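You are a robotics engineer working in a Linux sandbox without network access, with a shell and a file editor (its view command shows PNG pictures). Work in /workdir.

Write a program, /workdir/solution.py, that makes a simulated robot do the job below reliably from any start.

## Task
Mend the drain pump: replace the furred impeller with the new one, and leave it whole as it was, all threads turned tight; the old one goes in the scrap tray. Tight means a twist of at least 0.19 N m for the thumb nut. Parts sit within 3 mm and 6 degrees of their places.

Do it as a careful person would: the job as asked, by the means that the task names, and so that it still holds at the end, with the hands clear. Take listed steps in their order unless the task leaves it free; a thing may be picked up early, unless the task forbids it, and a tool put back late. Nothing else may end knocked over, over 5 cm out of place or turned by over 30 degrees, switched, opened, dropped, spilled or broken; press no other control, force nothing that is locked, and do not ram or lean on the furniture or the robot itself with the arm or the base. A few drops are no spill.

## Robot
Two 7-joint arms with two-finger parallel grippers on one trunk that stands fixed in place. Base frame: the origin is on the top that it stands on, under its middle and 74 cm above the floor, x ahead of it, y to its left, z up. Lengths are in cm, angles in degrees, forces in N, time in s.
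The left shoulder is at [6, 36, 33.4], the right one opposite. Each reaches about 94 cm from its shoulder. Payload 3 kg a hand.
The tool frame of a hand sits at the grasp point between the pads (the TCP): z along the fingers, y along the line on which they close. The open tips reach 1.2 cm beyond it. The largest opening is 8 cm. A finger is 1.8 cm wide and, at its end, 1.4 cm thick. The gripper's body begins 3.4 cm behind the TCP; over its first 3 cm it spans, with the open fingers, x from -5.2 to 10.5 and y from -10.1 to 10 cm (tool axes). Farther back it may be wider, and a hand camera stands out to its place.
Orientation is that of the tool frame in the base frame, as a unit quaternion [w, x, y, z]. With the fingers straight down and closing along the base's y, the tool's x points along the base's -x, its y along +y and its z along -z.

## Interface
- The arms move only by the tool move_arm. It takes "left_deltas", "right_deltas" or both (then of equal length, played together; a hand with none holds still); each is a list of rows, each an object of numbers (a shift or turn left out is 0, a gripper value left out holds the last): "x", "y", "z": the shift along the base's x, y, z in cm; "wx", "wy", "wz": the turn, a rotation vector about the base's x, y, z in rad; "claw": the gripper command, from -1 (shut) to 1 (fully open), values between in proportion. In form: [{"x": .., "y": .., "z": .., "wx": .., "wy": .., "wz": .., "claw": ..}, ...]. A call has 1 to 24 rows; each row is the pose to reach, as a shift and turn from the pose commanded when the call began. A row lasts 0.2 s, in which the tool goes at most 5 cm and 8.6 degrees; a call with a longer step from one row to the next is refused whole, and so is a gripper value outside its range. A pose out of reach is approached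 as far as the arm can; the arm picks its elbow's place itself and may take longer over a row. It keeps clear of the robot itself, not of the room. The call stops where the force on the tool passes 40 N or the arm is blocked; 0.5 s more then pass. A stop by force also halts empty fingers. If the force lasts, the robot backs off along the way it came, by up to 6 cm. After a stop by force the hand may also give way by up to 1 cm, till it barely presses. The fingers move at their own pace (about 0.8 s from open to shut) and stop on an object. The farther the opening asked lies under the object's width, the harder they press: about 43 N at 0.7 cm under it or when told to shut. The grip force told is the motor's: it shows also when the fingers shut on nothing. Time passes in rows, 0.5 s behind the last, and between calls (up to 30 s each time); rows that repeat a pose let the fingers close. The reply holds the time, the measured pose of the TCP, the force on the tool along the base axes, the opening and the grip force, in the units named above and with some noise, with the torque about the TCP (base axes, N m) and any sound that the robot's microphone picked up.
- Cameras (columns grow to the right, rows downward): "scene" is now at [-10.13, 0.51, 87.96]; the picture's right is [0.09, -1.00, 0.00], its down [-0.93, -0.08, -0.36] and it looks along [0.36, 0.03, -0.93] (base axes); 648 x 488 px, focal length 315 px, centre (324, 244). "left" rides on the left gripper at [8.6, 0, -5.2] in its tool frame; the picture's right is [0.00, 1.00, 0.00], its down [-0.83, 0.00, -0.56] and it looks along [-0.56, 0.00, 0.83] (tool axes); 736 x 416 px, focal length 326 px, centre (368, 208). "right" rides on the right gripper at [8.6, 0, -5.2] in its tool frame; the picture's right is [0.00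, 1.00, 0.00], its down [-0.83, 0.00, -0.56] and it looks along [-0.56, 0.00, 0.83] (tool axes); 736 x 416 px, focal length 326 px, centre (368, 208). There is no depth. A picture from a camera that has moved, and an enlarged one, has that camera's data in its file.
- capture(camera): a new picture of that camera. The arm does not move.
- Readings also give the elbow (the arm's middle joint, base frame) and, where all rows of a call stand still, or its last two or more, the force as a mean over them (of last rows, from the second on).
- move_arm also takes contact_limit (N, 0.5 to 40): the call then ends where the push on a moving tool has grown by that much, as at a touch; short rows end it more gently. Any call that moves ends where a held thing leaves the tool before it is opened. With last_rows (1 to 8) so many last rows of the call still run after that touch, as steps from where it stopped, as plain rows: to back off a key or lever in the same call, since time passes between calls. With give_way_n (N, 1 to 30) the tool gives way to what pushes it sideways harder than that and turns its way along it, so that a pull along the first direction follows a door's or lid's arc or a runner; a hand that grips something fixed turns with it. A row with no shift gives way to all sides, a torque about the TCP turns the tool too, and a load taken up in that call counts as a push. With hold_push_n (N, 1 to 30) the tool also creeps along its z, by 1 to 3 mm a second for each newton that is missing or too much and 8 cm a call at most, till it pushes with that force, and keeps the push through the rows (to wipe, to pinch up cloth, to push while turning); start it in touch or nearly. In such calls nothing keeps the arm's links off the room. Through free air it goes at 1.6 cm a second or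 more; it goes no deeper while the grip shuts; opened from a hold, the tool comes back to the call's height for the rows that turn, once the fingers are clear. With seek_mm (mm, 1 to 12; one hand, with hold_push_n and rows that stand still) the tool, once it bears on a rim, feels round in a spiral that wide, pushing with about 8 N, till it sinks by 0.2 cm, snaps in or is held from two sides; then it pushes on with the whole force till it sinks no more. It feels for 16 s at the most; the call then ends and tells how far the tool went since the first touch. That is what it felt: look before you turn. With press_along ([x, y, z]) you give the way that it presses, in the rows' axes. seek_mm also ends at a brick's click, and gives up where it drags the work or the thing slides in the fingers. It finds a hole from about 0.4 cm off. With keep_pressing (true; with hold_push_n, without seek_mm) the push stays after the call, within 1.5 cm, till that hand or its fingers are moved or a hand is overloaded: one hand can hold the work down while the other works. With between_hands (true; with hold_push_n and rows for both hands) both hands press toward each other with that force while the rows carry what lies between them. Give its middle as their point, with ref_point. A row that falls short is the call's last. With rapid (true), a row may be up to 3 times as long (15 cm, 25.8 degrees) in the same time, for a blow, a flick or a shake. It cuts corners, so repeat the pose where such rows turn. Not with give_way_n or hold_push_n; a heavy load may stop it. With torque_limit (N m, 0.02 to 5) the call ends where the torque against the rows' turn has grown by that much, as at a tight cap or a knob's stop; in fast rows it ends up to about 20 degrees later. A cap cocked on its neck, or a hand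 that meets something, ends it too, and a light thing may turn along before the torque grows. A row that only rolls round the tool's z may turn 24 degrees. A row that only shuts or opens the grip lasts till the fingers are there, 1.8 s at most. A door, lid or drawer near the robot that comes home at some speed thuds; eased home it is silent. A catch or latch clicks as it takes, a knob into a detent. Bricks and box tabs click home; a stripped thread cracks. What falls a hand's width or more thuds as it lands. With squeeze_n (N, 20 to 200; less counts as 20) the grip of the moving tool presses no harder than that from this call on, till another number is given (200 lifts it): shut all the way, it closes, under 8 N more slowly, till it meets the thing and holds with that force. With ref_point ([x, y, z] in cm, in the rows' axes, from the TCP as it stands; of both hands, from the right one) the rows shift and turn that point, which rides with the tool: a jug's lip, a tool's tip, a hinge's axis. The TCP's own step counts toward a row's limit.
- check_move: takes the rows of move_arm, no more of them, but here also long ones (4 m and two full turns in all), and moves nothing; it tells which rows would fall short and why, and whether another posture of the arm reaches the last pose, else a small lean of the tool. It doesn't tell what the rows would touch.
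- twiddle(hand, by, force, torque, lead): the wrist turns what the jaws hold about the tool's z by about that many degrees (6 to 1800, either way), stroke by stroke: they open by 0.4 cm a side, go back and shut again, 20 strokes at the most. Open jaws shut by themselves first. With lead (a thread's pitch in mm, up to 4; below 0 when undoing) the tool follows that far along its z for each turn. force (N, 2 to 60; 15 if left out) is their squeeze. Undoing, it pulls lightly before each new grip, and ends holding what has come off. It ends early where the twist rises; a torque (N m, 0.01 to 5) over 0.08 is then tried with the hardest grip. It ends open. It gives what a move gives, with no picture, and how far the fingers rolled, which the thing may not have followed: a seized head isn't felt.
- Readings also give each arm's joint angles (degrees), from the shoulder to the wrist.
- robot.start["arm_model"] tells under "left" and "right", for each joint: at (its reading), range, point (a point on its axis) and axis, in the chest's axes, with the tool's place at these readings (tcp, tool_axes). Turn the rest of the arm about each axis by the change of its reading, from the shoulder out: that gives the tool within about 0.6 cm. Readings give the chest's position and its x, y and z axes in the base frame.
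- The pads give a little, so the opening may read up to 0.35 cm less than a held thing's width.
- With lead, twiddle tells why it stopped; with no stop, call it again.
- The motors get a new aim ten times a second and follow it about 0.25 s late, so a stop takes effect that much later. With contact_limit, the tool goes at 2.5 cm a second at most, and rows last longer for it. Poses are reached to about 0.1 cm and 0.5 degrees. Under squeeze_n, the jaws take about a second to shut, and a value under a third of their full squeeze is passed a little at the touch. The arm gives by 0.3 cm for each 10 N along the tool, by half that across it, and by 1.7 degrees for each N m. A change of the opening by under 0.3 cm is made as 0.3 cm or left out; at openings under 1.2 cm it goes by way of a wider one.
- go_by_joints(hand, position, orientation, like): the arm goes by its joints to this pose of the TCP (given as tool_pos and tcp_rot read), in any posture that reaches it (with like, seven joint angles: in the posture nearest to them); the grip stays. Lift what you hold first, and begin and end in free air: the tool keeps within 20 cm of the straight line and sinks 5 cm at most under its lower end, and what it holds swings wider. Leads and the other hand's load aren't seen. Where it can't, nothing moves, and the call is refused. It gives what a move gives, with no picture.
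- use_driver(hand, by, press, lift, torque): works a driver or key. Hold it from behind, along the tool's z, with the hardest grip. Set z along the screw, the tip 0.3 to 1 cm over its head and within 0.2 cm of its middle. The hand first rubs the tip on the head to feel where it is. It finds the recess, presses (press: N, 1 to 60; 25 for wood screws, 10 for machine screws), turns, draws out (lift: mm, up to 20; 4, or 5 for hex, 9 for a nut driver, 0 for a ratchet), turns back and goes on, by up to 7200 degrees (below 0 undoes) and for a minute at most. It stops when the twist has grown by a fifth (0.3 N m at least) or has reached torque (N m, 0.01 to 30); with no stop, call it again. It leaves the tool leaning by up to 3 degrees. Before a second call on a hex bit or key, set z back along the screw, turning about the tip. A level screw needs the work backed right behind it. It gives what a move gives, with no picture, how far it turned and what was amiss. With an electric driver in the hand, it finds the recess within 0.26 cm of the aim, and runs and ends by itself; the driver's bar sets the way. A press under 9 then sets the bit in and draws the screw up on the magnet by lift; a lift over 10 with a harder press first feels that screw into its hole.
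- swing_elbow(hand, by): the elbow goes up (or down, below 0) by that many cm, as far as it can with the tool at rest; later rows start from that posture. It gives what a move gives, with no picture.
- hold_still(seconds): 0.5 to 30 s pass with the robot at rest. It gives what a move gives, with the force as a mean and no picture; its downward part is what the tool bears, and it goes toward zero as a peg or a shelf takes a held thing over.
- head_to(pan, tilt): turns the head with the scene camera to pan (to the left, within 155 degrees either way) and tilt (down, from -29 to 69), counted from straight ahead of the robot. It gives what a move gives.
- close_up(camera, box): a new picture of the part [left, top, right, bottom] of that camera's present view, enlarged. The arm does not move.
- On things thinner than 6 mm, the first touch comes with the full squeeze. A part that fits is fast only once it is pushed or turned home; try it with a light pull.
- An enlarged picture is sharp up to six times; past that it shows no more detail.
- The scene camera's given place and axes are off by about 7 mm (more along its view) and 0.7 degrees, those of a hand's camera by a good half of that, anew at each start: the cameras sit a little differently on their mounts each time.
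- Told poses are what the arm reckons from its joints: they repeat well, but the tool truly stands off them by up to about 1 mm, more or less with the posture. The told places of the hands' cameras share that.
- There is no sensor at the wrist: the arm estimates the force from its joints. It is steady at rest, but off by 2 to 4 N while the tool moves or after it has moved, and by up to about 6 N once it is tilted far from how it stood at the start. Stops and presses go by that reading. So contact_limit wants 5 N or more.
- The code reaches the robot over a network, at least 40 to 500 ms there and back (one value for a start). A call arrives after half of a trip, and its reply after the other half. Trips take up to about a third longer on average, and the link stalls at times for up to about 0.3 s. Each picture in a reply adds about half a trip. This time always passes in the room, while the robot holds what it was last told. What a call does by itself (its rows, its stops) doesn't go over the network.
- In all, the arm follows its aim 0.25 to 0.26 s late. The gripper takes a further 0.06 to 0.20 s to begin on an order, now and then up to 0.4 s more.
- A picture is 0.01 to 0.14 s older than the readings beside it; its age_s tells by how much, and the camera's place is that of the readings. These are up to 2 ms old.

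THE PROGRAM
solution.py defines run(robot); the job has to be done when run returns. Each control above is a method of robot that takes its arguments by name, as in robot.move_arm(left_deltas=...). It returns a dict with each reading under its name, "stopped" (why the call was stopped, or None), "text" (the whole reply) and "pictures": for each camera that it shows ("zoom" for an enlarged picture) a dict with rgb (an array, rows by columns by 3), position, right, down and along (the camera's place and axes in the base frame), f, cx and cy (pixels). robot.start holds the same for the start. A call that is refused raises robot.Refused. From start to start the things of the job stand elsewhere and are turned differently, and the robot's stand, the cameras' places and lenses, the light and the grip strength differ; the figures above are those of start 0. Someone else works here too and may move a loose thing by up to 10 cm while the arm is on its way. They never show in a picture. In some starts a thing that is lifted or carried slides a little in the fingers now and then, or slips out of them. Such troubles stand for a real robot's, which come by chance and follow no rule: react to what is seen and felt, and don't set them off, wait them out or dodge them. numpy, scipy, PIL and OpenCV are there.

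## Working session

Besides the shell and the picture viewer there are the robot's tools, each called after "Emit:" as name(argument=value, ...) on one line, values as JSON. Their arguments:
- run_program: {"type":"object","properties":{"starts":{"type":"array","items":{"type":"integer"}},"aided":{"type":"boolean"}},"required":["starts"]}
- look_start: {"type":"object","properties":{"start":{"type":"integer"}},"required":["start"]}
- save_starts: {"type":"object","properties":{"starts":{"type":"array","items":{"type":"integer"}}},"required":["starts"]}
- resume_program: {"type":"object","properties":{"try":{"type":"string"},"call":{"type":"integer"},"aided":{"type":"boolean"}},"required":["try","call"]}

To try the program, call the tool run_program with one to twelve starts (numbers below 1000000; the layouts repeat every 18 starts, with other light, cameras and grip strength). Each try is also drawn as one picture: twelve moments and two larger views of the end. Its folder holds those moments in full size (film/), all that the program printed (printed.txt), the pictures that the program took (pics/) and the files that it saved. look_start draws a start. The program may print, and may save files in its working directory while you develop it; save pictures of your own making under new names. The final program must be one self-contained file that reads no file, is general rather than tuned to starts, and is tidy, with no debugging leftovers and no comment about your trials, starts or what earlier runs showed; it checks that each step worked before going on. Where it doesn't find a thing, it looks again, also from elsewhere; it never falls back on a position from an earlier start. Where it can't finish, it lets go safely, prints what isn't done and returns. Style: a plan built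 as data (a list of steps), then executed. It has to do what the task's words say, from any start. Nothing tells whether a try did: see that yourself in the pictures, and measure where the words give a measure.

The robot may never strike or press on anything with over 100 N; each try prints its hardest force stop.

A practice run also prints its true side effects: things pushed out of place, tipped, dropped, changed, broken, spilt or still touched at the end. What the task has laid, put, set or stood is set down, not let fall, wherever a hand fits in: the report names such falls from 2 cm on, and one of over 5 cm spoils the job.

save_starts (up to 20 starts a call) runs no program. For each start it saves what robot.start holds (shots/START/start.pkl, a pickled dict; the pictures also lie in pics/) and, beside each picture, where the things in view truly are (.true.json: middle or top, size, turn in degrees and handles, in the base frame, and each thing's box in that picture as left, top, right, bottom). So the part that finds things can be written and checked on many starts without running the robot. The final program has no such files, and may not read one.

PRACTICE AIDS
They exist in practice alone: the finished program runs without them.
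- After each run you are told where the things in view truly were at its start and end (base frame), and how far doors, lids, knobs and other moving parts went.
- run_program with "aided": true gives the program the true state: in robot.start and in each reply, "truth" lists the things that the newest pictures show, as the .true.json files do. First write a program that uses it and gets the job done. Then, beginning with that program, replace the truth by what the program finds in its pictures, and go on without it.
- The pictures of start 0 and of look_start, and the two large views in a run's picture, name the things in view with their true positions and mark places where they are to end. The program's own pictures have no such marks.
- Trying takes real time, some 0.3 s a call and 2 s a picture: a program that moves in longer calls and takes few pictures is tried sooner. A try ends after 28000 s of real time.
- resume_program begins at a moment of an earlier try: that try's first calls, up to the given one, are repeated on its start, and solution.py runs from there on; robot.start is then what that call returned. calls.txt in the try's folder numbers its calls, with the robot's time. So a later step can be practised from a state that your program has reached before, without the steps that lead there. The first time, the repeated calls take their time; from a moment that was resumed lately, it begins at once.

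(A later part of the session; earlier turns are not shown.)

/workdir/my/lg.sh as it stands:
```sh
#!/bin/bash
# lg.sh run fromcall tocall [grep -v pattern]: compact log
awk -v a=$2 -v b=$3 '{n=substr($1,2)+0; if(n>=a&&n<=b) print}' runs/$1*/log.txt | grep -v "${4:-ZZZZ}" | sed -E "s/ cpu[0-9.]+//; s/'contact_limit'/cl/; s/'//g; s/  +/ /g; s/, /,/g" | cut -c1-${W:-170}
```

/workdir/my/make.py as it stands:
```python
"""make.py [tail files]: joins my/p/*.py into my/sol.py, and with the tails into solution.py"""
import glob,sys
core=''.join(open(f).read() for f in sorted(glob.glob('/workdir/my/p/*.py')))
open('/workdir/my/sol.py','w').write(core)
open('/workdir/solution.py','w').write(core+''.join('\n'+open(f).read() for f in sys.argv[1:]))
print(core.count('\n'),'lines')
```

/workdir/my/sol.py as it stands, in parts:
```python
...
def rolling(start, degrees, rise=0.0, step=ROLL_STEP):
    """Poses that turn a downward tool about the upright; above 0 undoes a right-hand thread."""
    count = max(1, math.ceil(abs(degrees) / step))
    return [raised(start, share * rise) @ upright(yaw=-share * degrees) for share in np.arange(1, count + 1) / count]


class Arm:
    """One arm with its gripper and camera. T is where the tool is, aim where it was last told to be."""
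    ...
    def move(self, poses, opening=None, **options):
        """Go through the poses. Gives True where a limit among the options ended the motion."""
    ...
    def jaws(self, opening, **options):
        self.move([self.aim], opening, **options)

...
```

View /workdir/runs/025_start4/film.png

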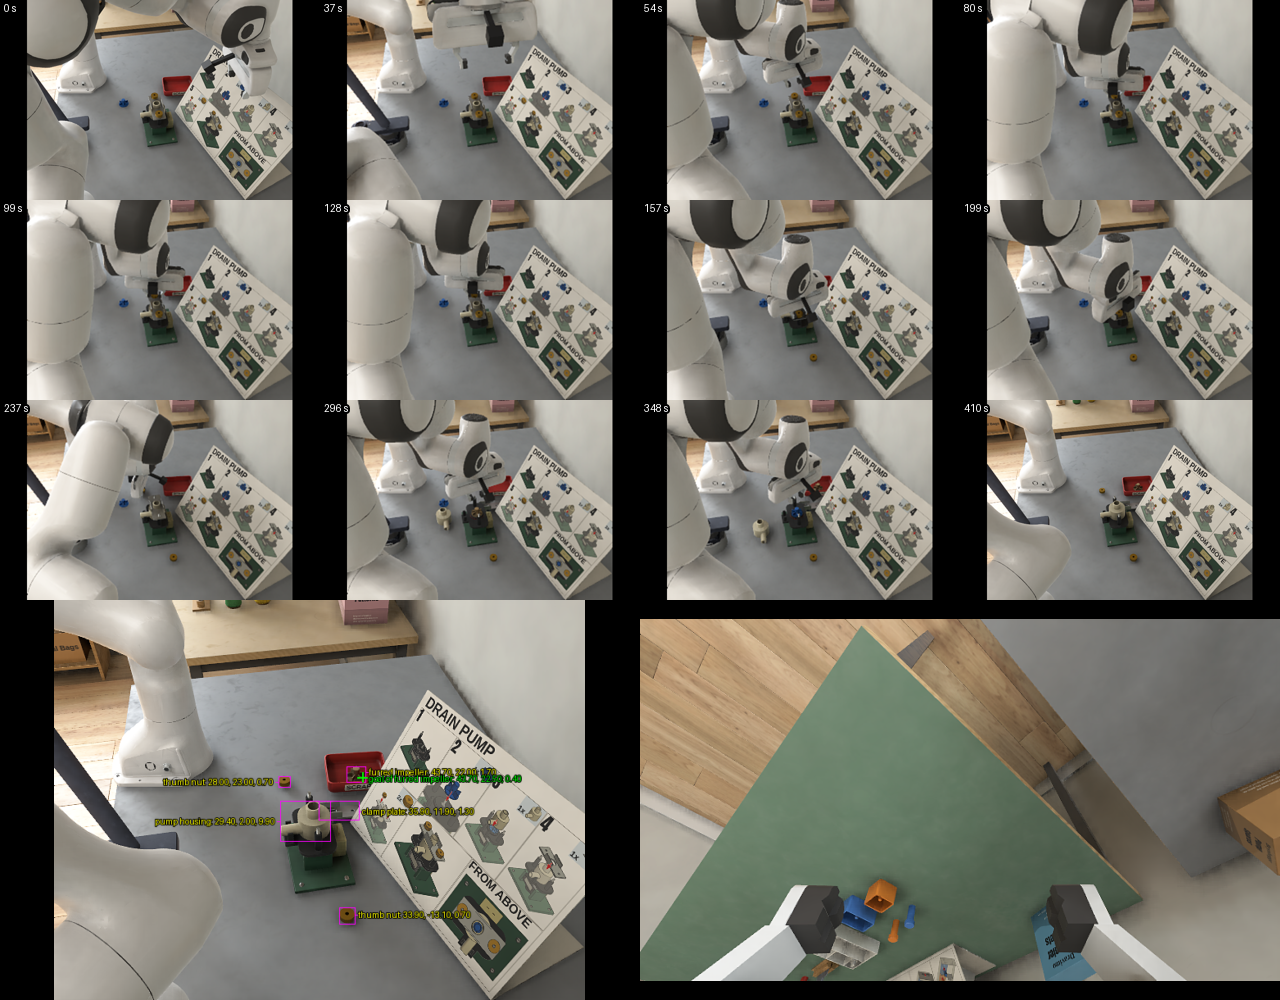

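```bash
cd /workdir && W=150 my/lg.sh 025_start1 300 470 "true [^t]\| pic\|best_fit\|mv r 14 \[\|mv r 1 \[" | sed -E 's/ j \[[^]]*\] e [0-9]+//' | head -110
```

```text
[300 464s] choose left nut (right,array([90.,-0.,0.]))
[302 467s] mv r 4 [34.97,-13.04,7.53] F [-0.6,-0.8,0.9] Tz 0.06 w 2.99 g 0.0 
[303 467s] true thumb nut [34.9,-13.1,0.7] in tool [0.06 0.03 6.83] -152.0 0
[303 467s] true thumb nut [37.9,-4.0,0.7] in tool [-9.05 -2.94 6.81] -122.0 0
[303 467s] sweep left nut (34.95 -12.94 0.00 y6.0 l0.0) 0.99
[303 467s] see_loose left nut True (34.93 -13.10 -0.00 y0.0 l0.0)
[304 470s] mv r 9 {cl: 8.0} [34.92,-13.11,4.21] F [-0.1,-1.4,3.4] Tz 0.01 w 2.99 g 0.0 
[305 472s] mv r 8 {cl: 8.0} [34.92,-13.06,1.51] F [-0.3,0.8,0.6] Tz 0.0 w 2.99 g 0.1 
[306 472s] true thumb nut [34.9,-13.1,0.7] in tool [0.04 0.02 0.81] -152.0 0
[306 472s] true thumb nut [37.9,-4.0,0.7] in tool [-9.06 -2.95 0.85] -122.0 0
[307 473s] mv r 1 {squeeze_n: 200} [34.92,-13.05,1.51] F [-0.38,0.6,0.3] Tz 0.0 w 2.35 g 40.7 
[308 475s] mv r 7 {cl: 10} [34.94,-13.04,4.02] F [0.1,0.0,-3.3] Tz -0.09 w 2.35 g 41.0 
[309 476s] mv r 3 [34.93,-13.05,7.5] F [-0.7,-0.6,-1.8] Tz -0.15 w 2.35 g 40.3 
[312 479s] mv r 11 [25.98,6.54,18.65] F [1.1,0.2,-1.3] Tz -0.07 w 2.35 g 41.2 
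[313 479s] true thumb nut [26.0,6.5,17.8] in tool [ 0.04 -0.01 0.85] -136.0 0
[313 479s] hold fit [0.01,0.01,0.06,-0.08,-0.0] 0.82
[313 479s] check_hold left nut slid=False (0.01 0.01 1.55 y-90.2 l0.3)
[313 479s] refresh_pump (25.98 2.01 0.01 y-0.1 l0.0)
[314 482s] mv r 10 {cl: 6} [26.0,6.68,15.28] F [0.7,-0.7,2.5] Tz 0.03 w 2.35 g 41.2 
[315 484s] mv r 8 {cl: 6} [26.01,6.61,13.27] F [-1.1,-1.4,2.0] Tz -0.13 w 2.35 g 41.1 row 7 (right hand): the force on the tool c
[317 484s] stroke_ends [-40. 260.]
[318 485s] mv r 1 {squeeze_n: 40} [26.01,6.61,13.27] F [-1.5,-2.4,5.6] Tz -0.15 w 2.35 g 40.3 
[319 488s] mv r 7 {torque_limit: 0.22} [26.03,6.59,13.23] F [-0.9,-0.2,1.6] Tz 0.14 w 2.35 g 41.0 row 7 (right hand): the torque 
[320 489s] mv r 2 [26.03,6.59,13.23] F [1.1,3.1,-7.2] Tz 0.13 w 2.35 g 41.5 
[321 490s] mv r 1 [26.03,6.59,13.23] F [-1.0,-0.4,1.4] Tz 0.13 w 2.35 g 41.1 
[322 491s] mv r 1 [26.03,6.59,13.22] F [-0.77,-0.77,1.42] Tz 0.14 w 2.96 g 0.2 
[323 494s] mv r 13 [26.07,6.59,13.23] F [-1.4,1.2,-0.1] Tz -0.02 w 2.96 g 0.1 
[324 496s] mv r 1 {squeeze_n: 40} [26.01,6.6,13.22] F [-1.99,1.04,0.04] Tz -0.02 w 2.41 g 41.3 
[325 498s] mv r 8 [26.01,6.6,13.2] F [-0.52,0.42,0.05] Tz -0.07 w 2.41 g 41.1 
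[326 499s] mv r 3 [26.01,6.6,13.2] F [-0.83,0.39,-0.08] Tz -0.04 w 2.99 g 0.1 
[327 500s] mv r 1 [26.01,6.6,13.2] F [-0.85,0.43,-0.08] Tz -0.05 w 2.99 g 0.1 
[328 501s] mv r 2 [26.04,6.6,13.21] F [2.9,0.4,-0.9] Tz -0.04 w 2.99 g 0.2 
[329 502s] mv r 1 {squeeze_n: 40} [26.01,6.59,13.21] F [1.94,0.62,-0.5] Tz -0.05 w 2.41 g 40.7 
[330 506s] mv r 14 {torque_limit: 0.22} [26.0,6.6,13.11] F [-1.4,0.7,0.0] Tz -0.08 w 2.41 g 40.6 
[331 507s] mv r 1 [26.01,6.59,13.1] F [-1.09,0.26,0.03] Tz -0.06 w 2.99 g 0.0 
[332 510s] mv r 14 [26.05,6.61,13.11] F [0.3,0.9,-0.6] Tz -0.14 w 2.99 g 0.1 
[333 511s] mv r 1 {squeeze_n: 40} [26.01,6.61,13.1] F [-0.8,0.37,-0.27] Tz -0.12 w 2.41 g 40.9 
[334 514s] mv r 14 {torque_limit: 0.22} [26.01,6.59,13.06] F [-0.4,0.3,0.4] Tz 0.0 w 2.41 g 41.0 row 7 (right hand): the torque 
[335 515s] mv r 1 [26.02,6.61,13.07] F [0.2,0.0,0.42] Tz 0.04 w 2.99 g 0.1 
[336 517s] mv r 6 [26.02,6.57,13.11] F [-0.6,-1.1,-0.2] Tz -0.06 w 2.99 g 0.1 
[337 518s] mv r 1 {squeeze_n: 40} [26.01,6.57,13.1] F [-0.91,-1.19,-0.43] Tz -0.06 w 2.38 g 41.3 
[338 520s] mv r 8 [26.0,6.57,13.09] F [0.02,0.73,-2.14] Tz -0.12 w 2.38 g 40.8 
[339 522s] mv r 3 [26.0,6.57,13.08] F [0.16,0.08,-2.43] Tz -0.12 w 2.99 g 0.1 
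[340 522s] mv r 1 [26.0,6.57,13.08] F [0.2,-0.06,-2.52] Tz -0.14 w 2.99 g 0.1 
[341 523s] mv r 2 [26.01,6.59,13.11] F [0.4,-0.5,-0.7] Tz -0.17 w 2.99 g 0.0 
[342 524s] mv r 1 {squeeze_n: 40} [26.01,6.6,13.11] F [0.72,0.05,-0.4] Tz -0.17 w 2.38 g 41.4 
[343 529s] mv r 14 {torque_limit: 0.22} [25.98,6.59,13.04] F [0.1,0.0,0.4] Tz -0.07 w 2.38 g 40.6 row 11 (right hand): the torque
[344 530s] mv r 1 [25.98,6.59,13.04] F [0.7,-0.32,0.11] Tz -0.09 w 2.99 g 0.1 
[345 533s] mv r 10 [25.99,6.61,13.01] F [-0.6,-0.8,-0.5] Tz 0.0 w 2.99 g 0.0 
[346 534s] mv r 1 {squeeze_n: 40} [25.99,6.61,13.01] F [-0.72,-0.65,-0.43] Tz 0.0 w 2.41 g 40.7 
[347 536s] mv r 8 [25.99,6.61,13.0] F [1.46,-0.14,1.1] Tz -0.04 w 2.41 g 41.3 
[348 537s] mv r 3 [25.99,6.6,13.0] F [1.27,-0.33,1.0] Tz -0.03 w 2.99 g 0.1 
[349 538s] mv r 1 [25.99,6.6,13.0] F [1.19,-0.36,0.95] Tz -0.02 w 2.99 g 0.0 
[350 539s] mv r 2 [26.01,6.62,13.08] F [0.5,-0.4,-1.0] Tz -0.12 w 2.99 g 0.1 
[351 540s] mv r 1 {squeeze_n: 40} [25.99,6.63,13.07] F [-0.32,-0.29,-0.9] Tz -0.1 w 2.41 g 41.3 
[352 544s] mv r 14 {torque_limit: 0.22} [25.96,6.58,13.0] F [0.3,0.3,0.2] Tz 0.03 w 2.38 g 40.7 row 11 (right hand): the torque g
[353 545s] mv r 1 [25.96,6.58,12.99] F [0.54,0.22,0.01] Tz 0.02 w 2.99 g 0.1 
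[354 548s] mv r 10 [25.96,6.54,13.0] F [1.1,-1.1,-0.4] Tz -0.13 w 2.99 g 0.0 
[355 549s] mv r 1 {squeeze_n: 40} [25.97,6.55,13.0] F [1.87,-1.25,0.42] Tz -0.1 w 2.35 g 41.0 
[356 551s] mv r 8 [25.95,6.57,12.99] F [0.76,0.76,2.45] Tz -0.06 w 2.35 g 41.1 
[357 552s] mv r 3 [25.95,6.56,12.99] F [0.93,0.61,2.3] Tz -0.03 w 2.96 g 0.0 
[358 553s] mv r 1 [25.96,6.56,12.99] F [1.01,0.57,2.28] Tz -0.03 w 2.96 g 0.0 
[359 554s] mv r 2 [25.93,6.56,12.99] F [0.5,-0.1,-1.9] Tz -0.04 w 2.96 g 0.1 
[360 555s] mv r 1 {squeeze_n: 40} [25.98,6.55,12.99] F [1.3,0.12,-1.5] Tz -0.02 w 2.35 g 41.1 
[361 560s] mv r 14 {torque_limit: 0.22} [26.05,6.57,12.9] F [0.7,1.4,0.7] Tz -0.02 w 2.35 g 40.7 
[362 561s] mv r 1 [26.05,6.56,12.89] F [0.84,0.33,0.39] Tz 0.0 w 2.96 g 0.0 
[363 564s] mv r 14 [26.0,6.6,12.97] F [-0.5,-1.9,-0.6] Tz -0.06 w 2.96 g 0.2 
[364 565s] mv r 1 {squeeze_n: 40} [26.02,6.56,12.86] F [-0.88,-1.38,-0.37] Tz -0.01 w 2.35 g 40.2 
[365 570s] mv r 14 {torque_limit: 0.22} [26.02,6.56,12.78] F [-0.6,-0.9,1.4] Tz -0.11 w 2.35 g 40.8 
[366 572s] mv r 1 [26.04,6.56,12.86] F [-0.58,-1.35,-0.25] Tz -0.1 w 3.06 g 0.0 
[367 575s] mv r 14 [25.97,6.56,12.86] F [1.4,0.9,-0.1] Tz -0.06 w 3.06 g 0.0 
[368 576s] mv r 1 {squeeze_n: 40} [26.0,6.56,12.86] F [2.28,1.09,0.1] Tz -0.04 w 2.35 g 41.1 
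[369 580s] mv r 14 {torque_limit: 0.22} [26.03,6.56,12.76] F [4.1,-0.9,0.9] Tz -0.14 w 2.35 g 40.7 
[370 581s] mv r 1 [26.0,6.58,12.77] F [1.67,-2.29,-0.05] Tz -0.18 w 2.96 g 0.0 
[371 585s] mv r 14 [25.96,6.57,12.8] F [-0.2,0.1,-0.7] Tz -0.07 w 2.96 g 0.1 
[372 586s] mv r 1 {squeeze_n: 40} [25.99,6.56,12.8] F [0.37,-0.01,-0.58] Tz -0.04 w 2.35 g 40.6 
[373 588s] mv r 14 {torque_limit: 0.22} [25.98,6.63,12.75] F [0.0,-0.2,1.0] Tz -0.11 w 2.35 g 41.1 row 9 (right hand): the torqu
[374 590s] mv r 1 [25.98,6.64,12.74] F [0.01,-0.32,1.26] Tz -0.01 w 2.96 g 0.0 
[375 592s] mv r 7 [25.95,6.63,12.79] F [-0.5,-1.5,1.3] Tz -0.03 w 2.96 g 0.1 
[376 593s] mv r 1 {squeeze_n: 40} [26.0,6.61,12.79] F [-0.02,-1.58,1.66] Tz 0.11 w 2.35 g 40.8 
[377 595s] mv r 8 [26.02,6.63,12.79] F [0.0,1.9,0.11] Tz 0.04 w 2.41 g 41.2 
[378 596s] mv r 3 [26.02,6.63,12.78] F [-0.54,2.12,-0.4] Tz 0.03 w 2.99 g 0.0 
[379 597s] mv r 1 [26.02,6.63,12.78] F [-0.44,1.88,-0.46] Tz 0.03 w 2.99 g 0.0 
[380 598s] mv r 2 [26.0,6.64,12.8] F [-0.1,0.4,0.1] Tz -0.05 w 2.99 g 0.1 
[381 599s] mv r 1 {squeeze_n: 40} [26.01,6.64,12.8] F [0.17,0.45,0.59] Tz 0.02 w 2.41 g 41.2 
[382 600s] mv r 14 {torque_limit: 0.22} [26.02,6.65,12.76] F [-2.1,-0.6,1.7] Tz -0.19 w 2.35 g 40.5 row 2 (right hand): the to
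[383 602s] mv r 1 [26.03,6.65,12.75] F [-1.58,-0.2,1.41] Tz -0.13 w 2.96 g 0.0 
[384 602s] mv r 1 [26.02,6.66,12.77] F [-1.1,-0.1,-0.6] Tz -0.15 w 2.96 g 0.0 
[385 604s] mv r 1 {squeeze_n: 40} [26.01,6.66,12.77] F [-1.99,-0.14,-0.36] Tz -0.18 w 2.41 g 41.1 
[386 606s] mv r 8 [26.07,6.65,12.77] F [1.8,-0.93,1.55] Tz 0.28 w 2.38 g 41.2 
[387 607s] mv r 3 [26.07,6.65,12.77] F [1.32,-0.56,0.84] Tz -0.06 w 2.99 g 0.1 
[388 608s] mv r 1 [26.07,6.65,12.77] F [1.32,-0.48,0.79] Tz -0.06 w 2.99 g 0.1 
[389 610s] mv r 4 [26.04,6.66,18.78] F [0.7,-0.8,-1.3] Tz -0.1 w 2.99 g 0.0 
[390 610s] true thumb nut [26.0,6.6,11.8] in tool [-0.09 0.01 6.98] -150.0 0
[390 610s] refresh_pump (26.00 2.01 0.01 y-0.1 l0.0)
[390 610s] see_on_pump left nut True (26.01 6.61 11.07 y-0.1 l0.0)
[390 610s] ==== screw_on right nut
[391 610s] choose right nut (right,array([135.,-0.,0.]))
[393 614s] mv r 14 [37.94,-3.98,7.47] F [0.0,0.9,0.7] Tz -0.01 w 2.99 g 0.1 
[394 614s] true thumb nut [37.9,-4.0,0.7] in tool [-0. 0.04 6.77] -122.0 0
[394 614s] sweep right nut (37.80 -3.88 0.00 y1.0 l0.0) 1.00
[394 614s] see_loose right nut True (37.93 -4.01 0.00 y-120.0 l0.0)
[395 616s] mv r 9 {cl: 8.0} [37.94,-4.08,4.19] F [-0.3,-0.8,3.3] Tz 0.01 w 2.99 g 0.1 
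[396 619s] mv r 8 {cl: 8.0} [37.92,-4.01,1.49] F [-0.3,0.3,0.5] Tz -0.1 w 2.99 g 0.1 
[397 619s] true thumb nut [37.9,-4.0,0.7] in tool [-0.02 0.01 0.79] -122.0 0
[398 620s] mv r 1 {squeeze_n: 200} [37.93,-4.01,1.5] F [-0.76,0.15,0.34] Tz -0.1 w 2.41 g 40.9 
[399 622s] mv r 7 {cl: 10} [37.9,-4.04,3.97] F [-1.3,0.0,-3.2] Tz -0.12 w 2.41 g 40.2 
[400 623s] mv r 3 [37.86,-3.99,7.55] F [0.2,-0.9,-1.5] Tz -0.15 w 2.41 g 40.7 
[403 625s] mv r 8 [25.95,-2.56,18.59] F [0.3,0.8,-1.7] Tz -0.03 w 2.41 g 41.4 
[404 625s] true thumb nut [26.0,6.6,11.8] in tool [-8.87 -2.39 6.76] -150.0 0
```

```bash
cd /workdir && grep -n "====\|!!!!" runs/025_start4/log.txt | cut -c1-100; W=170 my/lg.sh 025_start4 136 160 "true thumb\| pic\|best_fit\|true furr\|true pump" | head -40
```

```text
1:[0 0s] ==== get_ready
40:[28 48s] ==== unscrew left nut
115:[83 148s] ==== unscrew right nut
186:[137 240s] ==== take_off clamp plate
206:[150 257s] !!!! TROUBLE the right arm was stopped: stopped in row 7 (right hand): the held thing
209:[152 262s] ==== take_off clamp plate
210:[152 262s] ==== take_off pump housing
241:[171 287s] ==== look_at scrap tray
246:[175 291s] ==== scrap furred impeller
282:[194 316s] ==== look_at new impeller
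291:[198 321s] ==== press_on new impeller
330:[219 348s] ==== seat pump housing
379:[246 378s] ==== seat clamp plate
391:[250 381s] !!!! TROUBLE no hand can get at the clamp plate
394:[252 386s] ==== seat clamp plate
397:[252 386s] !!!! TROUBLE no hand can get at the clamp plate
400:[254 391s] ==== seat clamp plate
403:[254 391s] !!!! TROUBLE no hand can get at the clamp plate
406:[256 393s] ==== seat clamp plate
409:[256 393s] !!!! TROUBLE no hand can get at the clamp plate
412:[258 395s] ==== seat clamp plate
415:[258 395s] !!!! TROUBLE no hand can get at the clamp plate
[136 240s] mv r 4 [27.89,23.05,7.32] F [-0.4,-3.0,-0.1] Tz -0.19 w 3.02 g 0.1 j [47,39,23,-75] e 53 
[137 240s] true new impeller [19.5,17.2,1.3] in tool [-5.54 8.48 6.18] -96.0 0
[137 240s] sweep right nut (27.86 23.18 0.00 y6.0 l0.0) 0.99
[137 240s] see_loose right nut True (28.02 23.10 -0.00 y-90.0 l0.0)
[137 240s] ==== take_off clamp plate
[138 240s] choose clamp plate (right,array([90.,-0.,0.]))
[140 244s] mv r 11 [31.06,2.08,18.53] F [0.2,-1.6,-2.3] Tz 0.04 w 6.51 g 0.0 j [37,-2,19,-34] e 65 
[141 244s] true clamp plate [31.0,2.0,11.6] in tool [0.11 0.03 6.93] -90.0 0
[141 244s] refresh_pump (31.01 2.06 -0.01 y0.0 l0.0)
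[141 244s] see_on_pump clamp plate True (30.96 2.09 10.72 y0.6 l0.0)
[142 247s] mv r 10 {cl: 8.0} [30.94,2.17,15.17] F [-0.4,-1.5,-1.1] Tz 0.06 w 6.51 g 0.1 j [37,3,19,-32] e 64 
[143 249s] mv r 8 {cl: 8.0} [31.01,2.07,12.5] F [0.1,-1.8,-0.9] Tz -0.07 w 6.51 g 0.1 j [37,7,19,-30] e 64 
[144 249s] true clamp plate [31.0,2.0,11.6] in tool [0.07 0.02 0.9 ] -90.0 0
[145 251s] mv r 1 {squeeze_n: 200} [31.02,2.07,12.51] F [-0.32,-1.03,-0.83] Tz -0.04 w 4.32 g 43.8 j [37,8,19,-31] e 64 
[146 253s] mv r 7 {cl: 15} [30.96,2.08,15.04] F [-1.3,-0.3,-1.4] Tz -0.11 w 4.32 g 43.5 j [37,3,20,-33] e 65 
[147 254s] mv r 3 [30.98,2.05,18.55] F [-1.6,-2.5,-1.3] Tz -0.19 w 4.32 g 43.4 j [37,-2,20,-35] e 65 
[150 257s] mv r 13 [29.31,18.19,14.37] F [0.0,0.0,-0.6] Tz 0.04 w 0.33 g 0.0 j [45,24,22,-47] e 59 row 7 (right hand): the held thing left the tool; the commanded pose is
[150 257s] !!!! TROUBLE the right arm was stopped: stopped in row 7 (right hand): the held thing left the tool; the commanded pose is now the measured one
[151 258s] mv r 1 [29.3,18.16,14.37] F [0.19,-0.38,-0.19] Tz 0.01 w 3.0 g 0.0 j [45,24,22,-47] e 59 
[152 262s] mv r 14 {cl: 15} [29.33,18.19,20.03] F [-0.5,-2.3,-0.7] Tz -0.29 w 3.0 g 0.1 j [44,18,24,-50] e 61 
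[152 262s] ==== take_off clamp plate
[152 262s] ==== take_off pump housing
[153 262s] choose pump housing (right,array([105.,-0.,0.]))
[155 264s] mv r 8 [31.05,2.05,18.17] F [-1.2,-1.1,-1.5] Tz 0.0 w 4.2 g 0.0 j [36,-1,21,-49] e 65 
[156 264s] refresh_pump (31.05 2.08 -0.01 y0.1 l0.0)
[156 264s] see_on_pump pump housing True (31.05 2.05 7.04 y0.1 l0.0)
[157 267s] mv r 10 {cl: 8.0} [31.05,2.11,14.83] F [-1.3,-2.3,0.0] Tz 0.16 w 4.2 g 0.0 j [36,4,21,-46] e 64 
[158 269s] mv r 8 {cl: 8.0} [30.99,2.05,12.18] F [-0.2,-1.6,-1.0] Tz -0.09 w 4.2 g 0.1 j [36,8,20,-44] e 64 
[160 271s] mv r 1 {squeeze_n: 200} [31.0,2.05,12.19] F [-0.11,-1.5,-0.82] Tz -0.08 w 2.52 g 44.2 j [36,8,20,-44] e 64 
```

```bash
cd /workdir && W=150 my/lg.sh 025_start1 404 730 "true [^t]\| pic\|best_fit\|mv r 1 \[\|mv r 1 {sq\|w 2.9\|w 3.0" | sed -E 's/ j \[[^]]*\] e [0-9]+//; s/\(right hand\)//; s/ g [0-9.]+//; s/\{torque_limit: 0.22\}/TL/' | head -120
```

```text
[404 625s] true thumb nut [26.0,6.6,11.8] in tool [-8.87 -2.39 6.76] -150.0 0
[404 625s] true thumb nut [26.0,-2.6,17.8] in tool [ 0.05 -0.04 0.79] -152.0 0
[404 625s] hold fit [-0.0,0.01,0.01,-0.02,-0.0] 0.92
[404 625s] check_hold right nut slid=False (-0.00 0.01 1.53 y75.2 l0.0)
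[404 625s] refresh_pump (25.95 2.02 0.01 y-0.1 l0.0)
[405 628s] mv r 9 {cl: 6} [26.05,-2.58,15.28] F [0.7,-0.4,0.8] Tz 0.06 w 2.41 
[406 630s] mv r 8 {cl: 6} [26.01,-2.57,13.27] F [-0.7,-0.8,0.8] Tz 0.02 w 2.41 row 7 : the force on the tool
[408 630s] stroke_ends [-46. 254.]
[409 631s] mv r 1 {squeeze_n: 40} [26.01,-2.57,13.27] F [-2.7,-3.1,6.0] Tz 0.01 w 2.41 
[410 634s] mv r 7 TL [26.02,-2.6,13.22] F [0.2,-3.2,5.8] Tz 0.06 w 2.41 
[411 635s] mv r 2 [26.02,-2.6,13.22] F [3.1,-1.0,-4.4] Tz 0.05 w 2.41 
[412 636s] mv r 1 [26.02,-2.6,13.22] F [0.5,-3.4,5.8] Tz 0.07 w 2.41 
[415 642s] mv r 1 {squeeze_n: 40} [26.02,-2.56,13.21] F [2.05,-1.14,1.81] Tz -0.1 w 2.41 
[416 646s] mv r 14 TL [26.0,-2.57,13.11] F [-0.8,-0.9,3.4] Tz 0.0 w 2.41 
[419 653s] mv r 1 {squeeze_n: 40} [25.98,-2.59,13.03] F [1.93,-0.74,-0.1] Tz -0.13 w 2.41 
[420 656s] mv r 14 TL [25.98,-2.62,12.98] F [2.9,0.1,-0.1] Tz 0.03 w 2.41 row 9 : the torq
[423 660s] mv r 1 {squeeze_n: 40} [25.99,-2.64,12.93] F [1.28,0.02,-0.61] Tz -0.05 w 2.38 
[424 662s] mv r 8 [25.97,-2.62,12.92] F [1.42,0.17,0.64] Tz -0.03 w 2.38 
[428 667s] mv r 1 {squeeze_n: 40} [26.02,-2.61,12.96] F [-0.17,-0.51,1.34] Tz 0.0 w 2.38 
[429 670s] mv r 14 TL [26.01,-2.61,12.89] F [0.3,0.3,1.8] Tz 0.0 w 2.38 
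[432 677s] mv r 1 {squeeze_n: 40} [25.99,-2.62,12.91] F [-0.69,1.0,-0.75] Tz -0.05 w 2.38 
[433 681s] mv r 14 TL [26.01,-2.64,12.82] F [-1.6,0.7,2.1] Tz -0.08 w 2.38 
[436 687s] mv r 1 {squeeze_n: 40} [25.99,-2.66,12.79] F [-0.47,-1.43,0.41] Tz -0.09 w 2.38 
[437 689s] mv r 14 TL [25.96,-2.59,12.76] F [-1.0,1.3,0.0] Tz 0.01 w 2.38 row 6 : the torqu
[440 692s] mv r 1 {squeeze_n: 40} [26.0,-2.61,12.78] F [1.57,-0.27,-0.51] Tz -0.07 w 2.38 
[441 694s] mv r 8 [26.0,-2.61,12.78] F [1.18,0.87,0.75] Tz -0.04 w 2.38 
[445 699s] mv r 1 {squeeze_n: 40} [26.01,-2.59,12.77] F [0.29,-2.05,0.59] Tz -0.05 w 2.38 
[446 703s] mv r 14 TL [26.0,-2.56,12.68] F [-0.8,-0.5,1.2] Tz -0.05 w 2.38 
[449 709s] mv r 1 {squeeze_n: 40} [26.01,-2.58,12.69] F [1.51,0.41,-0.77] Tz 0.0 w 2.38 
[450 713s] mv r 14 TL [26.01,-2.59,12.6] F [0.7,0.6,2.4] Tz -0.07 w 2.35 
[453 719s] mv r 1 {squeeze_n: 40} [26.0,-2.58,12.58] F [2.43,-1.22,1.06] Tz -0.08 w 2.35 
[454 721s] mv r 14 TL [26.0,-2.57,12.55] F [-0.1,-0.1,3.2] Tz -0.03 w 2.35 row 9 : the torq
[457 726s] mv r 1 {squeeze_n: 40} [26.01,-2.55,12.55] F [1.61,-0.89,0.02] Tz -0.13 w 2.41 
[458 728s] mv r 8 [26.03,-2.54,12.56] F [0.03,-0.08,0.61] Tz -0.06 w 2.35 
[462 732s] mv r 1 {squeeze_n: 40} [25.99,-2.6,12.54] F [-1.01,0.26,1.52] Tz -0.15 w 2.35 
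[463 733s] mv r 14 TL [26.0,-2.59,12.56] F [0.3,0.2,1.6] Tz -0.21 w 2.35 row 2 : the torqu
[466 736s] mv r 1 {squeeze_n: 40} [26.0,-2.59,12.55] F [0.61,0.25,1.48] Tz -0.16 w 2.35 
[467 738s] mv r 8 [26.02,-2.56,12.56] F [1.46,-0.32,0.78] Tz -0.06 w 2.35 
[471 742s] mv r 1 {squeeze_n: 40} [26.0,-2.61,12.53] F [0.2,-0.01,0.01] Tz -0.09 w 2.35 
[472 743s] mv r 14 TL [26.01,-2.58,12.56] F [-0.2,-1.1,1.7] Tz -0.18 w 2.35 row 2 : the to
[475 746s] mv r 1 {squeeze_n: 40} [26.0,-2.58,12.55] F [-0.42,-0.65,0.49] Tz -0.18 w 2.35 
[476 748s] mv r 8 [26.0,-2.59,12.56] F [-0.49,-1.86,0.52] Tz -0.19 w 2.38 
[480 753s] mv r 1 {squeeze_n: 40} [26.01,-2.57,12.54] F [1.09,0.54,1.37] Tz -0.08 w 2.35 
[481 754s] mv r 14 TL [26.03,-2.54,12.56] F [0.8,1.3,0.0] Tz -0.19 w 2.38 row 2 : the torq
[484 757s] mv r 1 {squeeze_n: 40} [26.03,-2.54,12.55] F [-0.66,-0.78,0.41] Tz -0.1 w 2.35 
[485 759s] mv r 8 [26.04,-2.57,12.56] F [-0.49,-1.93,0.33] Tz 0.05 w 2.38 
[489 763s] mv r 1 {squeeze_n: 40} [26.02,-2.55,12.54] F [-0.17,0.73,0.56] Tz 0.01 w 2.35 
[490 764s] mv r 14 TL [26.04,-2.53,12.56] F [-0.6,-1.8,-1.0] Tz 0.09 w 2.38 row 2 : the to
[493 768s] mv r 1 {squeeze_n: 40} [26.03,-2.53,12.55] F [-1.73,-2.21,-0.81] Tz -0.18 w 2.35 
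[494 770s] mv r 8 [26.05,-2.55,12.56] F [1.0,-1.05,-0.09] Tz 0.03 w 2.38 
[498 774s] mv r 1 {squeeze_n: 40} [26.03,-2.54,12.54] F [-0.19,-0.84,0.72] Tz 0.0 w 2.38 
[499 775s] mv r 14 TL [26.05,-2.51,12.56] F [-2.3,-0.9,-1.2] Tz -0.02 w 2.35 row 2 : the t
[502 778s] mv r 1 {squeeze_n: 40} [26.03,-2.51,12.54] F [-1.28,1.02,-0.82] Tz -0.05 w 2.38 
[503 780s] mv r 8 [26.07,-2.53,12.56] F [0.75,-0.41,-0.04] Tz 0.04 w 2.38 
[507 784s] mv r 1 {squeeze_n: 40} [26.03,-2.52,12.54] F [1.0,-1.51,0.63] Tz -0.08 w 2.38 
[508 785s] mv r 14 TL [26.05,-2.51,12.56] F [0.2,-0.9,-0.3] Tz -0.08 w 2.35 row 2 : the to
[511 789s] mv r 1 {squeeze_n: 40} [26.03,-2.5,12.55] F [-0.84,-0.97,-1.6] Tz -0.1 w 2.38 
[512 791s] mv r 8 [26.06,-2.54,12.56] F [1.46,-1.75,-0.76] Tz -0.06 w 2.38 
[516 795s] mv r 1 {squeeze_n: 40} [26.04,-2.49,12.56] F [-1.97,-0.14,-0.97] Tz 0.03 w 2.38 
[516 795s] !!!! TROUBLE the right nut doesnt come tight
[518 800s] ==== screw_on right nut
[519 800s] choose right nut (right,array([105.,-0.,0.]))
[522 805s] true thumb nut [26.0,6.6,11.8] in tool [-8.89 -2.43 6.77] -150.0 0
[522 805s] true thumb nut [26.0,-2.6,11.8] in tool [-0.01 -0.06 6.8 ] -174.0 0
[522 805s] refresh_pump (25.97 2.04 0.01 y-0.1 l0.0)
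[522 805s] see_on_pump right nut True (25.98 -2.55 11.09 y-0.1 l0.0)
[525 810s] true thumb nut [26.0,6.6,11.8] in tool [-8.92 -2.4 0.76] -150.0 0
[525 810s] true thumb nut [26.0,-2.6,11.8] in tool [-0.03 -0.05 0.76] -174.0 0
[526 811s] mv r 1 {squeeze_n: 200} [26.01,-2.61,12.59] F [2.95,0.34,0.34] Tz -0.03 w 2.38 
[528 811s] stroke_ends [-46. 254.]
[529 812s] mv r 1 {squeeze_n: 40} [26.01,-2.61,12.59] F [-1.2,-3.2,5.8] Tz -0.15 w 2.38 
[530 813s] mv r 7 TL [26.0,-2.53,12.54] F [-2.1,-0.5,5.1] Tz -0.09 w 2.35 row 2 : the torq
[531 814s] mv r 2 [26.0,-2.54,12.54] F [5.9,10.1,-14.1] Tz -0.11 w 2.35 
[532 815s] mv r 1 [26.0,-2.54,12.54] F [0.4,2.3,0.2] Tz -0.19 w 2.35 
[535 819s] mv r 1 {squeeze_n: 40} [26.01,-2.57,12.52] F [0.07,-0.83,0.12] Tz 0.03 w 2.38 
[536 821s] mv r 8 [26.05,-2.55,12.55] F [-0.82,-0.27,-0.07] Tz 0.03 w 2.38 
[540 825s] mv r 1 {squeeze_n: 40} [26.03,-2.55,12.53] F [0.66,-1.1,0.72] Tz 0.1 w 2.38 
[541 826s] mv r 14 TL [26.04,-2.55,12.56] F [-0.1,-1.5,0.5] Tz -0.11 w 2.35 row 2 : the tor
[544 829s] mv r 1 {squeeze_n: 40} [26.03,-2.55,12.54] F [0.44,0.14,-1.3] Tz -0.04 w 2.38 
[545 831s] mv r 8 [26.08,-2.5,12.57] F [-0.64,0.31,2.69] Tz -0.01 w 2.38 
[549 835s] mv r 1 {squeeze_n: 40} [26.04,-2.52,12.51] F [-0.26,-0.24,-1.3] Tz -0.05 w 2.38 
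[550 836s] mv r 14 TL [26.06,-2.5,12.55] F [-0.6,-0.3,1.4] Tz 0.13 w 2.35 row 2 : the torq
[553 839s] mv r 1 {squeeze_n: 40} [26.04,-2.5,12.52] F [-1.86,-0.01,1.81] Tz -0.06 w 2.38 
[554 842s] mv r 8 [26.07,-2.54,12.55] F [0.36,0.2,1.71] Tz -0.09 w 2.38 
[558 846s] mv r 1 {squeeze_n: 40} [26.04,-2.49,12.52] F [1.49,0.88,-0.41] Tz -0.19 w 2.38 
[559 846s] mv r 14 TL [26.07,-2.47,12.55] F [-0.4,0.3,0.5] Tz 0.16 w 2.35 row 2 : the torq
[562 850s] mv r 1 {squeeze_n: 40} [26.06,-2.45,12.56] F [0.64,-0.98,1.5] Tz 0.02 w 2.38 
[563 852s] mv r 8 [26.1,-2.5,12.58] F [-0.68,-0.58,-1.14] Tz 0.14 w 2.38 
[567 856s] mv r 1 {squeeze_n: 40} [26.03,-2.48,12.54] F [-0.08,-0.13,-0.03] Tz 0.07 w 2.38 
[568 857s] mv r 14 TL [26.06,-2.46,12.56] F [0.1,-0.2,-1.0] Tz 0.03 w 2.35 row 2 : the tor
[571 860s] mv r 1 {squeeze_n: 40} [26.04,-2.45,12.54] F [-0.53,-1.08,-0.66] Tz -0.01 w 2.38 
[572 862s] mv r 8 [26.08,-2.5,12.56] F [0.23,-1.86,0.91] Tz 0.03 w 2.38 
[576 866s] mv r 1 {squeeze_n: 40} [26.04,-2.45,12.53] F [0.3,-1.26,0.4] Tz -0.16 w 2.38 
[577 867s] mv r 14 TL [26.07,-2.45,12.56] F [0.6,-0.1,0.1] Tz -0.06 w 2.35 row 2 : the tor
[580 871s] mv r 1 {squeeze_n: 40} [26.04,-2.44,12.54] F [-2.06,2.07,-0.4] Tz -0.11 w 2.38 
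[581 873s] mv r 8 [26.09,-2.51,12.55] F [2.07,-1.14,2.51] Tz 0.07 w 2.38 
[585 877s] mv r 1 {squeeze_n: 40} [26.05,-2.44,12.53] F [1.04,0.3,-0.81] Tz -0.01 w 2.38 
[586 878s] mv r 14 TL [26.09,-2.44,12.56] F [1.2,0.4,-1.4] Tz -0.1 w 2.35 row 2 : the torq
[589 882s] mv r 1 {squeeze_n: 40} [26.05,-2.42,12.54] F [-0.03,-2.68,-0.82] Tz -0.06 w 2.38 
[590 884s] mv r 8 [26.14,-2.46,12.57] F [-1.58,-0.25,-1.51] Tz -0.05 w 2.38 
[594 888s] mv r 1 {squeeze_n: 40} [26.03,-2.46,12.54] F [-1.02,-0.19,0.55] Tz -0.07 w 2.38 
[595 889s] mv r 14 TL [26.07,-2.45,12.56] F [-0.2,0.1,1.7] Tz -0.12 w 2.35 row 2 : the tor
[598 892s] mv r 1 {squeeze_n: 40} [26.05,-2.41,12.54] F [0.13,-0.68,2.2] Tz 0.04 w 2.38 
[599 894s] mv r 8 [26.13,-2.49,12.54] F [1.92,-0.11,1.03] Tz 0.13 w 2.41 
[603 899s] mv r 1 {squeeze_n: 40} [26.05,-2.45,12.6] F [-0.12,-0.09,-1.24] Tz -0.01 w 2.41 
[604 900s] mv r 14 TL [26.1,-2.44,12.61] F [-0.3,-1.8,-0.2] Tz 0.07 w 2.35 row 2 : the tor
[607 902s] mv r 1 {squeeze_n: 40} [26.06,-2.43,12.58] F [1.28,-1.13,0.23] Tz 0.0 w 2.41 
[608 905s] mv r 8 [26.1,-2.48,12.59] F [0.55,-1.11,0.46] Tz 0.09 w 2.41 
[612 909s] mv r 1 {squeeze_n: 40} [26.07,-2.39,12.61] F [0.13,1.57,-0.5] Tz 0.07 w 2.41 
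[613 910s] mv r 14 TL [26.09,-2.49,12.61] F [-2.5,1.7,-0.1] Tz 0.05 w 2.38 row 3 : the tor
[616 913s] mv r 1 {squeeze_n: 40} [26.05,-2.41,12.57] F [-0.96,-1.71,1.45] Tz -0.07 w 2.41 
[617 915s] mv r 8 [26.12,-2.45,12.58] F [0.06,-0.73,-0.37] Tz 0.08 w 2.41 
[621 920s] mv r 1 {squeeze_n: 40} [26.04,-2.43,12.66] F [-0.24,-0.19,0.56] Tz 0.01 w 2.41 
[622 921s] mv r 14 TL [26.09,-2.45,12.66] F [0.8,-0.2,1.4] Tz -0.14 w 2.38 row 3 : the tor
[625 924s] mv r 1 {squeeze_n: 40} [26.06,-2.44,12.63] F [0.2,-0.7,0.23] Tz -0.08 w 2.41 
[626 926s] mv r 8 [26.1,-2.5,12.63] F [-0.75,-1.5,-0.93] Tz 0.11 w 2.41 
[630 930s] mv r 1 {squeeze_n: 40} [26.07,-2.43,12.59] F [-1.59,-1.56,0.87] Tz 0.05 w 2.41 
[631 931s] mv r 14 TL [26.12,-2.44,12.6] F [1.1,-1.4,-0.3] Tz -0.09 w 2.35 row 2 : the tor
[634 934s] mv r 1 {squeeze_n: 40} [26.04,-2.48,12.58] F [1.18,-1.47,0.4] Tz -0.1 w 2.41 
[635 937s] mv r 8 [26.18,-2.45,12.59] F [0.89,-1.78,0.74] Tz 0.04 w 2.41 
```

```bash
cd /workdir
cat > my/t_x.py <<'EOF'
def run(robot):
    a=Arm(robot,'right')
    a.move(rolling(a.aim,-185,-0.05),squeeze_n=40)
    def steps(n,d):
        out=[]
        for _ in range(n):
            p=rolling(a.aim,-d); a.move(p*2); out.append((a.twist,a.width))
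        a.move([a.aim]*3,3.0)
        print(' '.join(f'{t:.2f}' for t,w in out),'| open',a.twist); print('   w',' '.join(f'{w:.2f}' for t,w in out))
    steps(30,3)
    for back,sq in ((200,40),(47,40),(52,28),(50,200)):
        a.move(rolling(a.aim,back)); a.jaws(0,squeeze_n=sq); print('closed',a.twist,sq); steps(14,3)
    for k in range(5):
        a.move(rolling(a.aim,25)); a.jaws(0,squeeze_n=40); t0=a.twist; y0=a.yaw
        s=a.move(rolling(a.aim,-40,step=2),torque_limit=0.28); t1=a.twist; a.move([a.aim]*3,3.0); print('limit',s,t0,t1,a.twist,round(a.yaw-y0,1))
EOF
python3 my/make.py my/t_x.py
```

```text
1344 lines
```

Emit:
resume_program(try="025_start1", call=372)

```text
start 1: the program ran to its end; ended at 721 s after 120 calls; force stops 0; side effects: none; picture: runs/026_start1/film.png
truly, at the start (base frame, cm): new impeller middle [19.0, 18.6, 1.3], turned -126.0 degrees; pump housing middle [24.4, 2.0, 9.9], turned -90.0 degrees; clamp plate middle [26.0, 2.0, 11.6], turned -90.0 degrees; thumb nut middle [26.0, 6.6, 11.8], turned -90.0 degrees; thumb nut middle [26.0, -2.6, 11.8], turned -90.0 degrees; scrap tray top [36.2, 20.7, 0.4], turned -129.0 degrees; drain pump leaflet middle [58.0, 2.8, 13.3], turned -97.0 degrees
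truly, at the end (base frame, cm): pump housing middle [24.4, 2.0, 9.9], turned -89.0 degrees; clamp plate middle [26.0, 1.9, 11.6], turned -89.0 degrees; thumb nut middle [26.0, 6.6, 11.8], turned -162.0 degrees; thumb nut middle [37.9, -4.0, 0.7], turned -122.0 degrees; scrap tray middle [36.2, 20.7, 1.5], turned -129.0 degrees; drain pump leaflet middle [58.0, 2.8, 13.3], turned -97.0 degrees
0.12 0.04 0.18 0.16 0.24 0.27 0.29 0.29 0.15 0.24 0.13 0.09 0.11 0.04 0.11 0.18 0.24 0.36 0.38 0.27 0.24 0.20 0.20 0.12 0.05 0.18 0.23 0.45 0.50 0.37 | open 0.03
   w 2.38 2.35 2.35 2.35 2.35 2.35 2.35 2.38 2.38 2.41 2.41 2.41 2.38 2.38 2.35 2.35 2.35 2.35 2.38 2.38 2.41 2.41 2.41 2.38 2.38 2.35 2.35 2.35 2.35 2.38
closed -0.12 40
0.18 -0.01 0.03 0.21 0.38 0.23 0.29 0.21 0.23 0.21 0.17 0.06 -0.04 0.20 | open 0.02
   w 2.38 2.35 2.35 2.35 2.35 2.35 2.38 2.41 2.41 2.41 2.38 2.38 2.35 2.35
closed 0.11 40
0.07 0.06 0.09 0.04 0.04 0.20 0.35 0.54 0.44 0.39 0.25 0.05 0.04 -0.03 | open -0.13
   w 2.41 2.41 2.38 2.38 2.35 2.35 2.35 2.35 2.38 2.41 2.41 2.41 2.41 2.38
closed 0.24 28
0.41 0.23 0.34 0.26 0.22 0.17 0.03 0.02 0.07 0.07 0.21 0.19 0.19 0.13 | open -0.07
   w 2.38 2.41 2.41 2.41 2.41 2.41 2.41 2.38 2.38 2.38 2.38 2.41 2.41 2.41
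closed 0.04 200
-0.07 0.16 0.11 0.34 0.33 0.24 0.05 0.15 0.24 0.17 0.02 0.15 0.35 0.42 | open 0.03
   w 2.35 2.35 2.35 2.35 2.38 2.38 2.41 2.41 2.41 2.38 2.35 2.35 2.35 2.35
limit True 0.01 -0.12 -0.01 -0.7
limit True 0.07 -0.3 -0.09 -0.8
limit True 0.0 -0.2 -0.13 -10.5
limit True 0.08 -0.17 -0.06 -27.0
limit True 0.06 -0.06 -0.09 -0.6
```

```bash
cd /workdir; for r in runs/025_start1 runs/025_start4; do ls -l --time-style=+%T $r/st*.pkl | awk '{print $6,$7}' | sed -n '1p;$p'; done; grep -n "true clamp" runs/025_start4/log.txt | tail -3; SC=0.85 RAW=1 python3 my/show.py 025_start4 2 156 175 179 221; sed -n 1,40p my/off.py
```

```text
09:46:32 runs/025_start1/st004.pkl
10:05:04 runs/025_start1/st726.pkl
09:46:32 runs/025_start4/st004.pkl
09:52:33 runs/025_start4/st250.pkl
191:[141 244s]      true clamp plate [31.0, 2.0, 11.6] in tool [0.11 0.03 6.93] -90.0 0
200:[144 249s]      true clamp plate [31.0, 2.0, 11.6] in tool [0.07 0.02 0.9 ] -90.0 0
384:[250 381s]      true clamp plate [35.9, 11.9, 1.3] in tool [ 4.5  -6.55  7.97] -4.0 13
import sys,json,glob,time,pickle,re
sys.path.insert(0,'/workdir/my')
from sol import *
from PIL import Image
np.set_printoptions(precision=2,suppress=True,linewidth=200)
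def pic(path):
    d=json.load(open(path[:-4]+'.json')); d['rgb']=np.array(Image.open(path).convert('RGB')); return d
def pk(n): return pickle.load(open('/workdir/runs/'+n+'.pkl','rb'))['pic']
def truth(s):
    d={}
    for k in (s%18,s%18+18):
      for c in ('scene','left','right'):
        for t in json.load(open(f'/workdir/shots/{k}/pics/000_{c}.true.json'))['things']: d.setdefault(t['name'],t)
    if s%18==15: d['new impeller']=dict(centre=[10.1,19.4,1.3],yaw=80)
    g=lambda n,k='centre',dy=0:upright(*(d[n].get('top') or d[n][k])[:2],0,d[n]['yaw']+dy)
    return dict(pump=g('clamp plate',dy=90),tray=g('scrap tray'),new=g('new impeller'),leaflet=g('drain pump leaflet'))
def yaw(T): return math.degrees(math.atan2(T[1,0],T[0,0]))
def draw(view,bodies,sc=1,gain=1.,rgb=None,marks=()):
    rgb=np.clip(np.exp(view.tone)-20,0,255) if rgb is None else rgb
    im=cv2.resize(np.clip(rgb*gain,0,255).astype(np.uint8),None,fx=sc,fy=sc,interpolation=cv2.INTER_CUBIC)
    for k,(s,T) in enumerate(bodies):
        try: P,_=outline(s,T,view.cam[:3,3],3*apart(view.cam,T)[0]/view.focal/sc,[view.hand]+bodies[:k]+bodies[k+1:])
        except ValueError: continue
        for u,v in view.project(apply(T,P))*sc:
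            if 0<=u<im.shape[1] and 0<=v<im.shape[0]: im[int(v),int(u)]=(255,0,255)
    for t in marks:
        for P in t.marks.values():
            for u,v in view.project(apply(t.T,P))*sc: cv2.circle(im,(int(u),int(v)),1,(0,255,255),-1)
    return im
def grid(ims,cols,out='/workdir/my/v.png'):
    h=max(i.shape[0] for i in ims); w=max(i.shape[1] for i in ims)
    M=np.zeros((h*((len(ims)+cols-1)//cols),w*cols,3),np.uint8)
    for k,i in enumerate(ims): M[(k//cols)*h:(k//cols)*h+i.shape[0],(k%cols)*w:(k%cols)*w+i.shape[1]]=i
    Image.fromarray(M).save(out)Traceback (most recent call last):
  File "/workdir/my/show.py", line 13, in <module>
    v,rgb,th,_=state(sys.argv[1],int(c)); sc=float(os.environ.get('SC',1))
               ~~~~~^^^^^^^^^^^^^^^^^^^^
  File "/workdir/my/show.py", line 5, in state
    st=pickle.load(open(f'runs/{run}/st{call:03d}.pkl','rb')); sts=sorted(int(os.path.basename(x)[2:-4]) for x in glob.glob(f'runs/{run}/st*.pkl')); fs=sorted((x for x in glob.glob(f'runs/{run}/pics/*.png') if '/000_' not in x),key=lambda x:int(os.path.basename(x).split('_')[0])); f=fs[sts.index(call)-len(sts)]
                   ~~~~^^^^^^^^^^^^^^^^^^^^^^^^^^^^^^^^^^^^^
FileNotFoundError: [Errno 2] No such file or directory: 'runs/025_start4/st221.pkl'
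```

```bash
cd /workdir && SC=0.85 RAW=1 python3 my/show.py 025_start4 2 156 175 179 250
```

```text
(no output)
```

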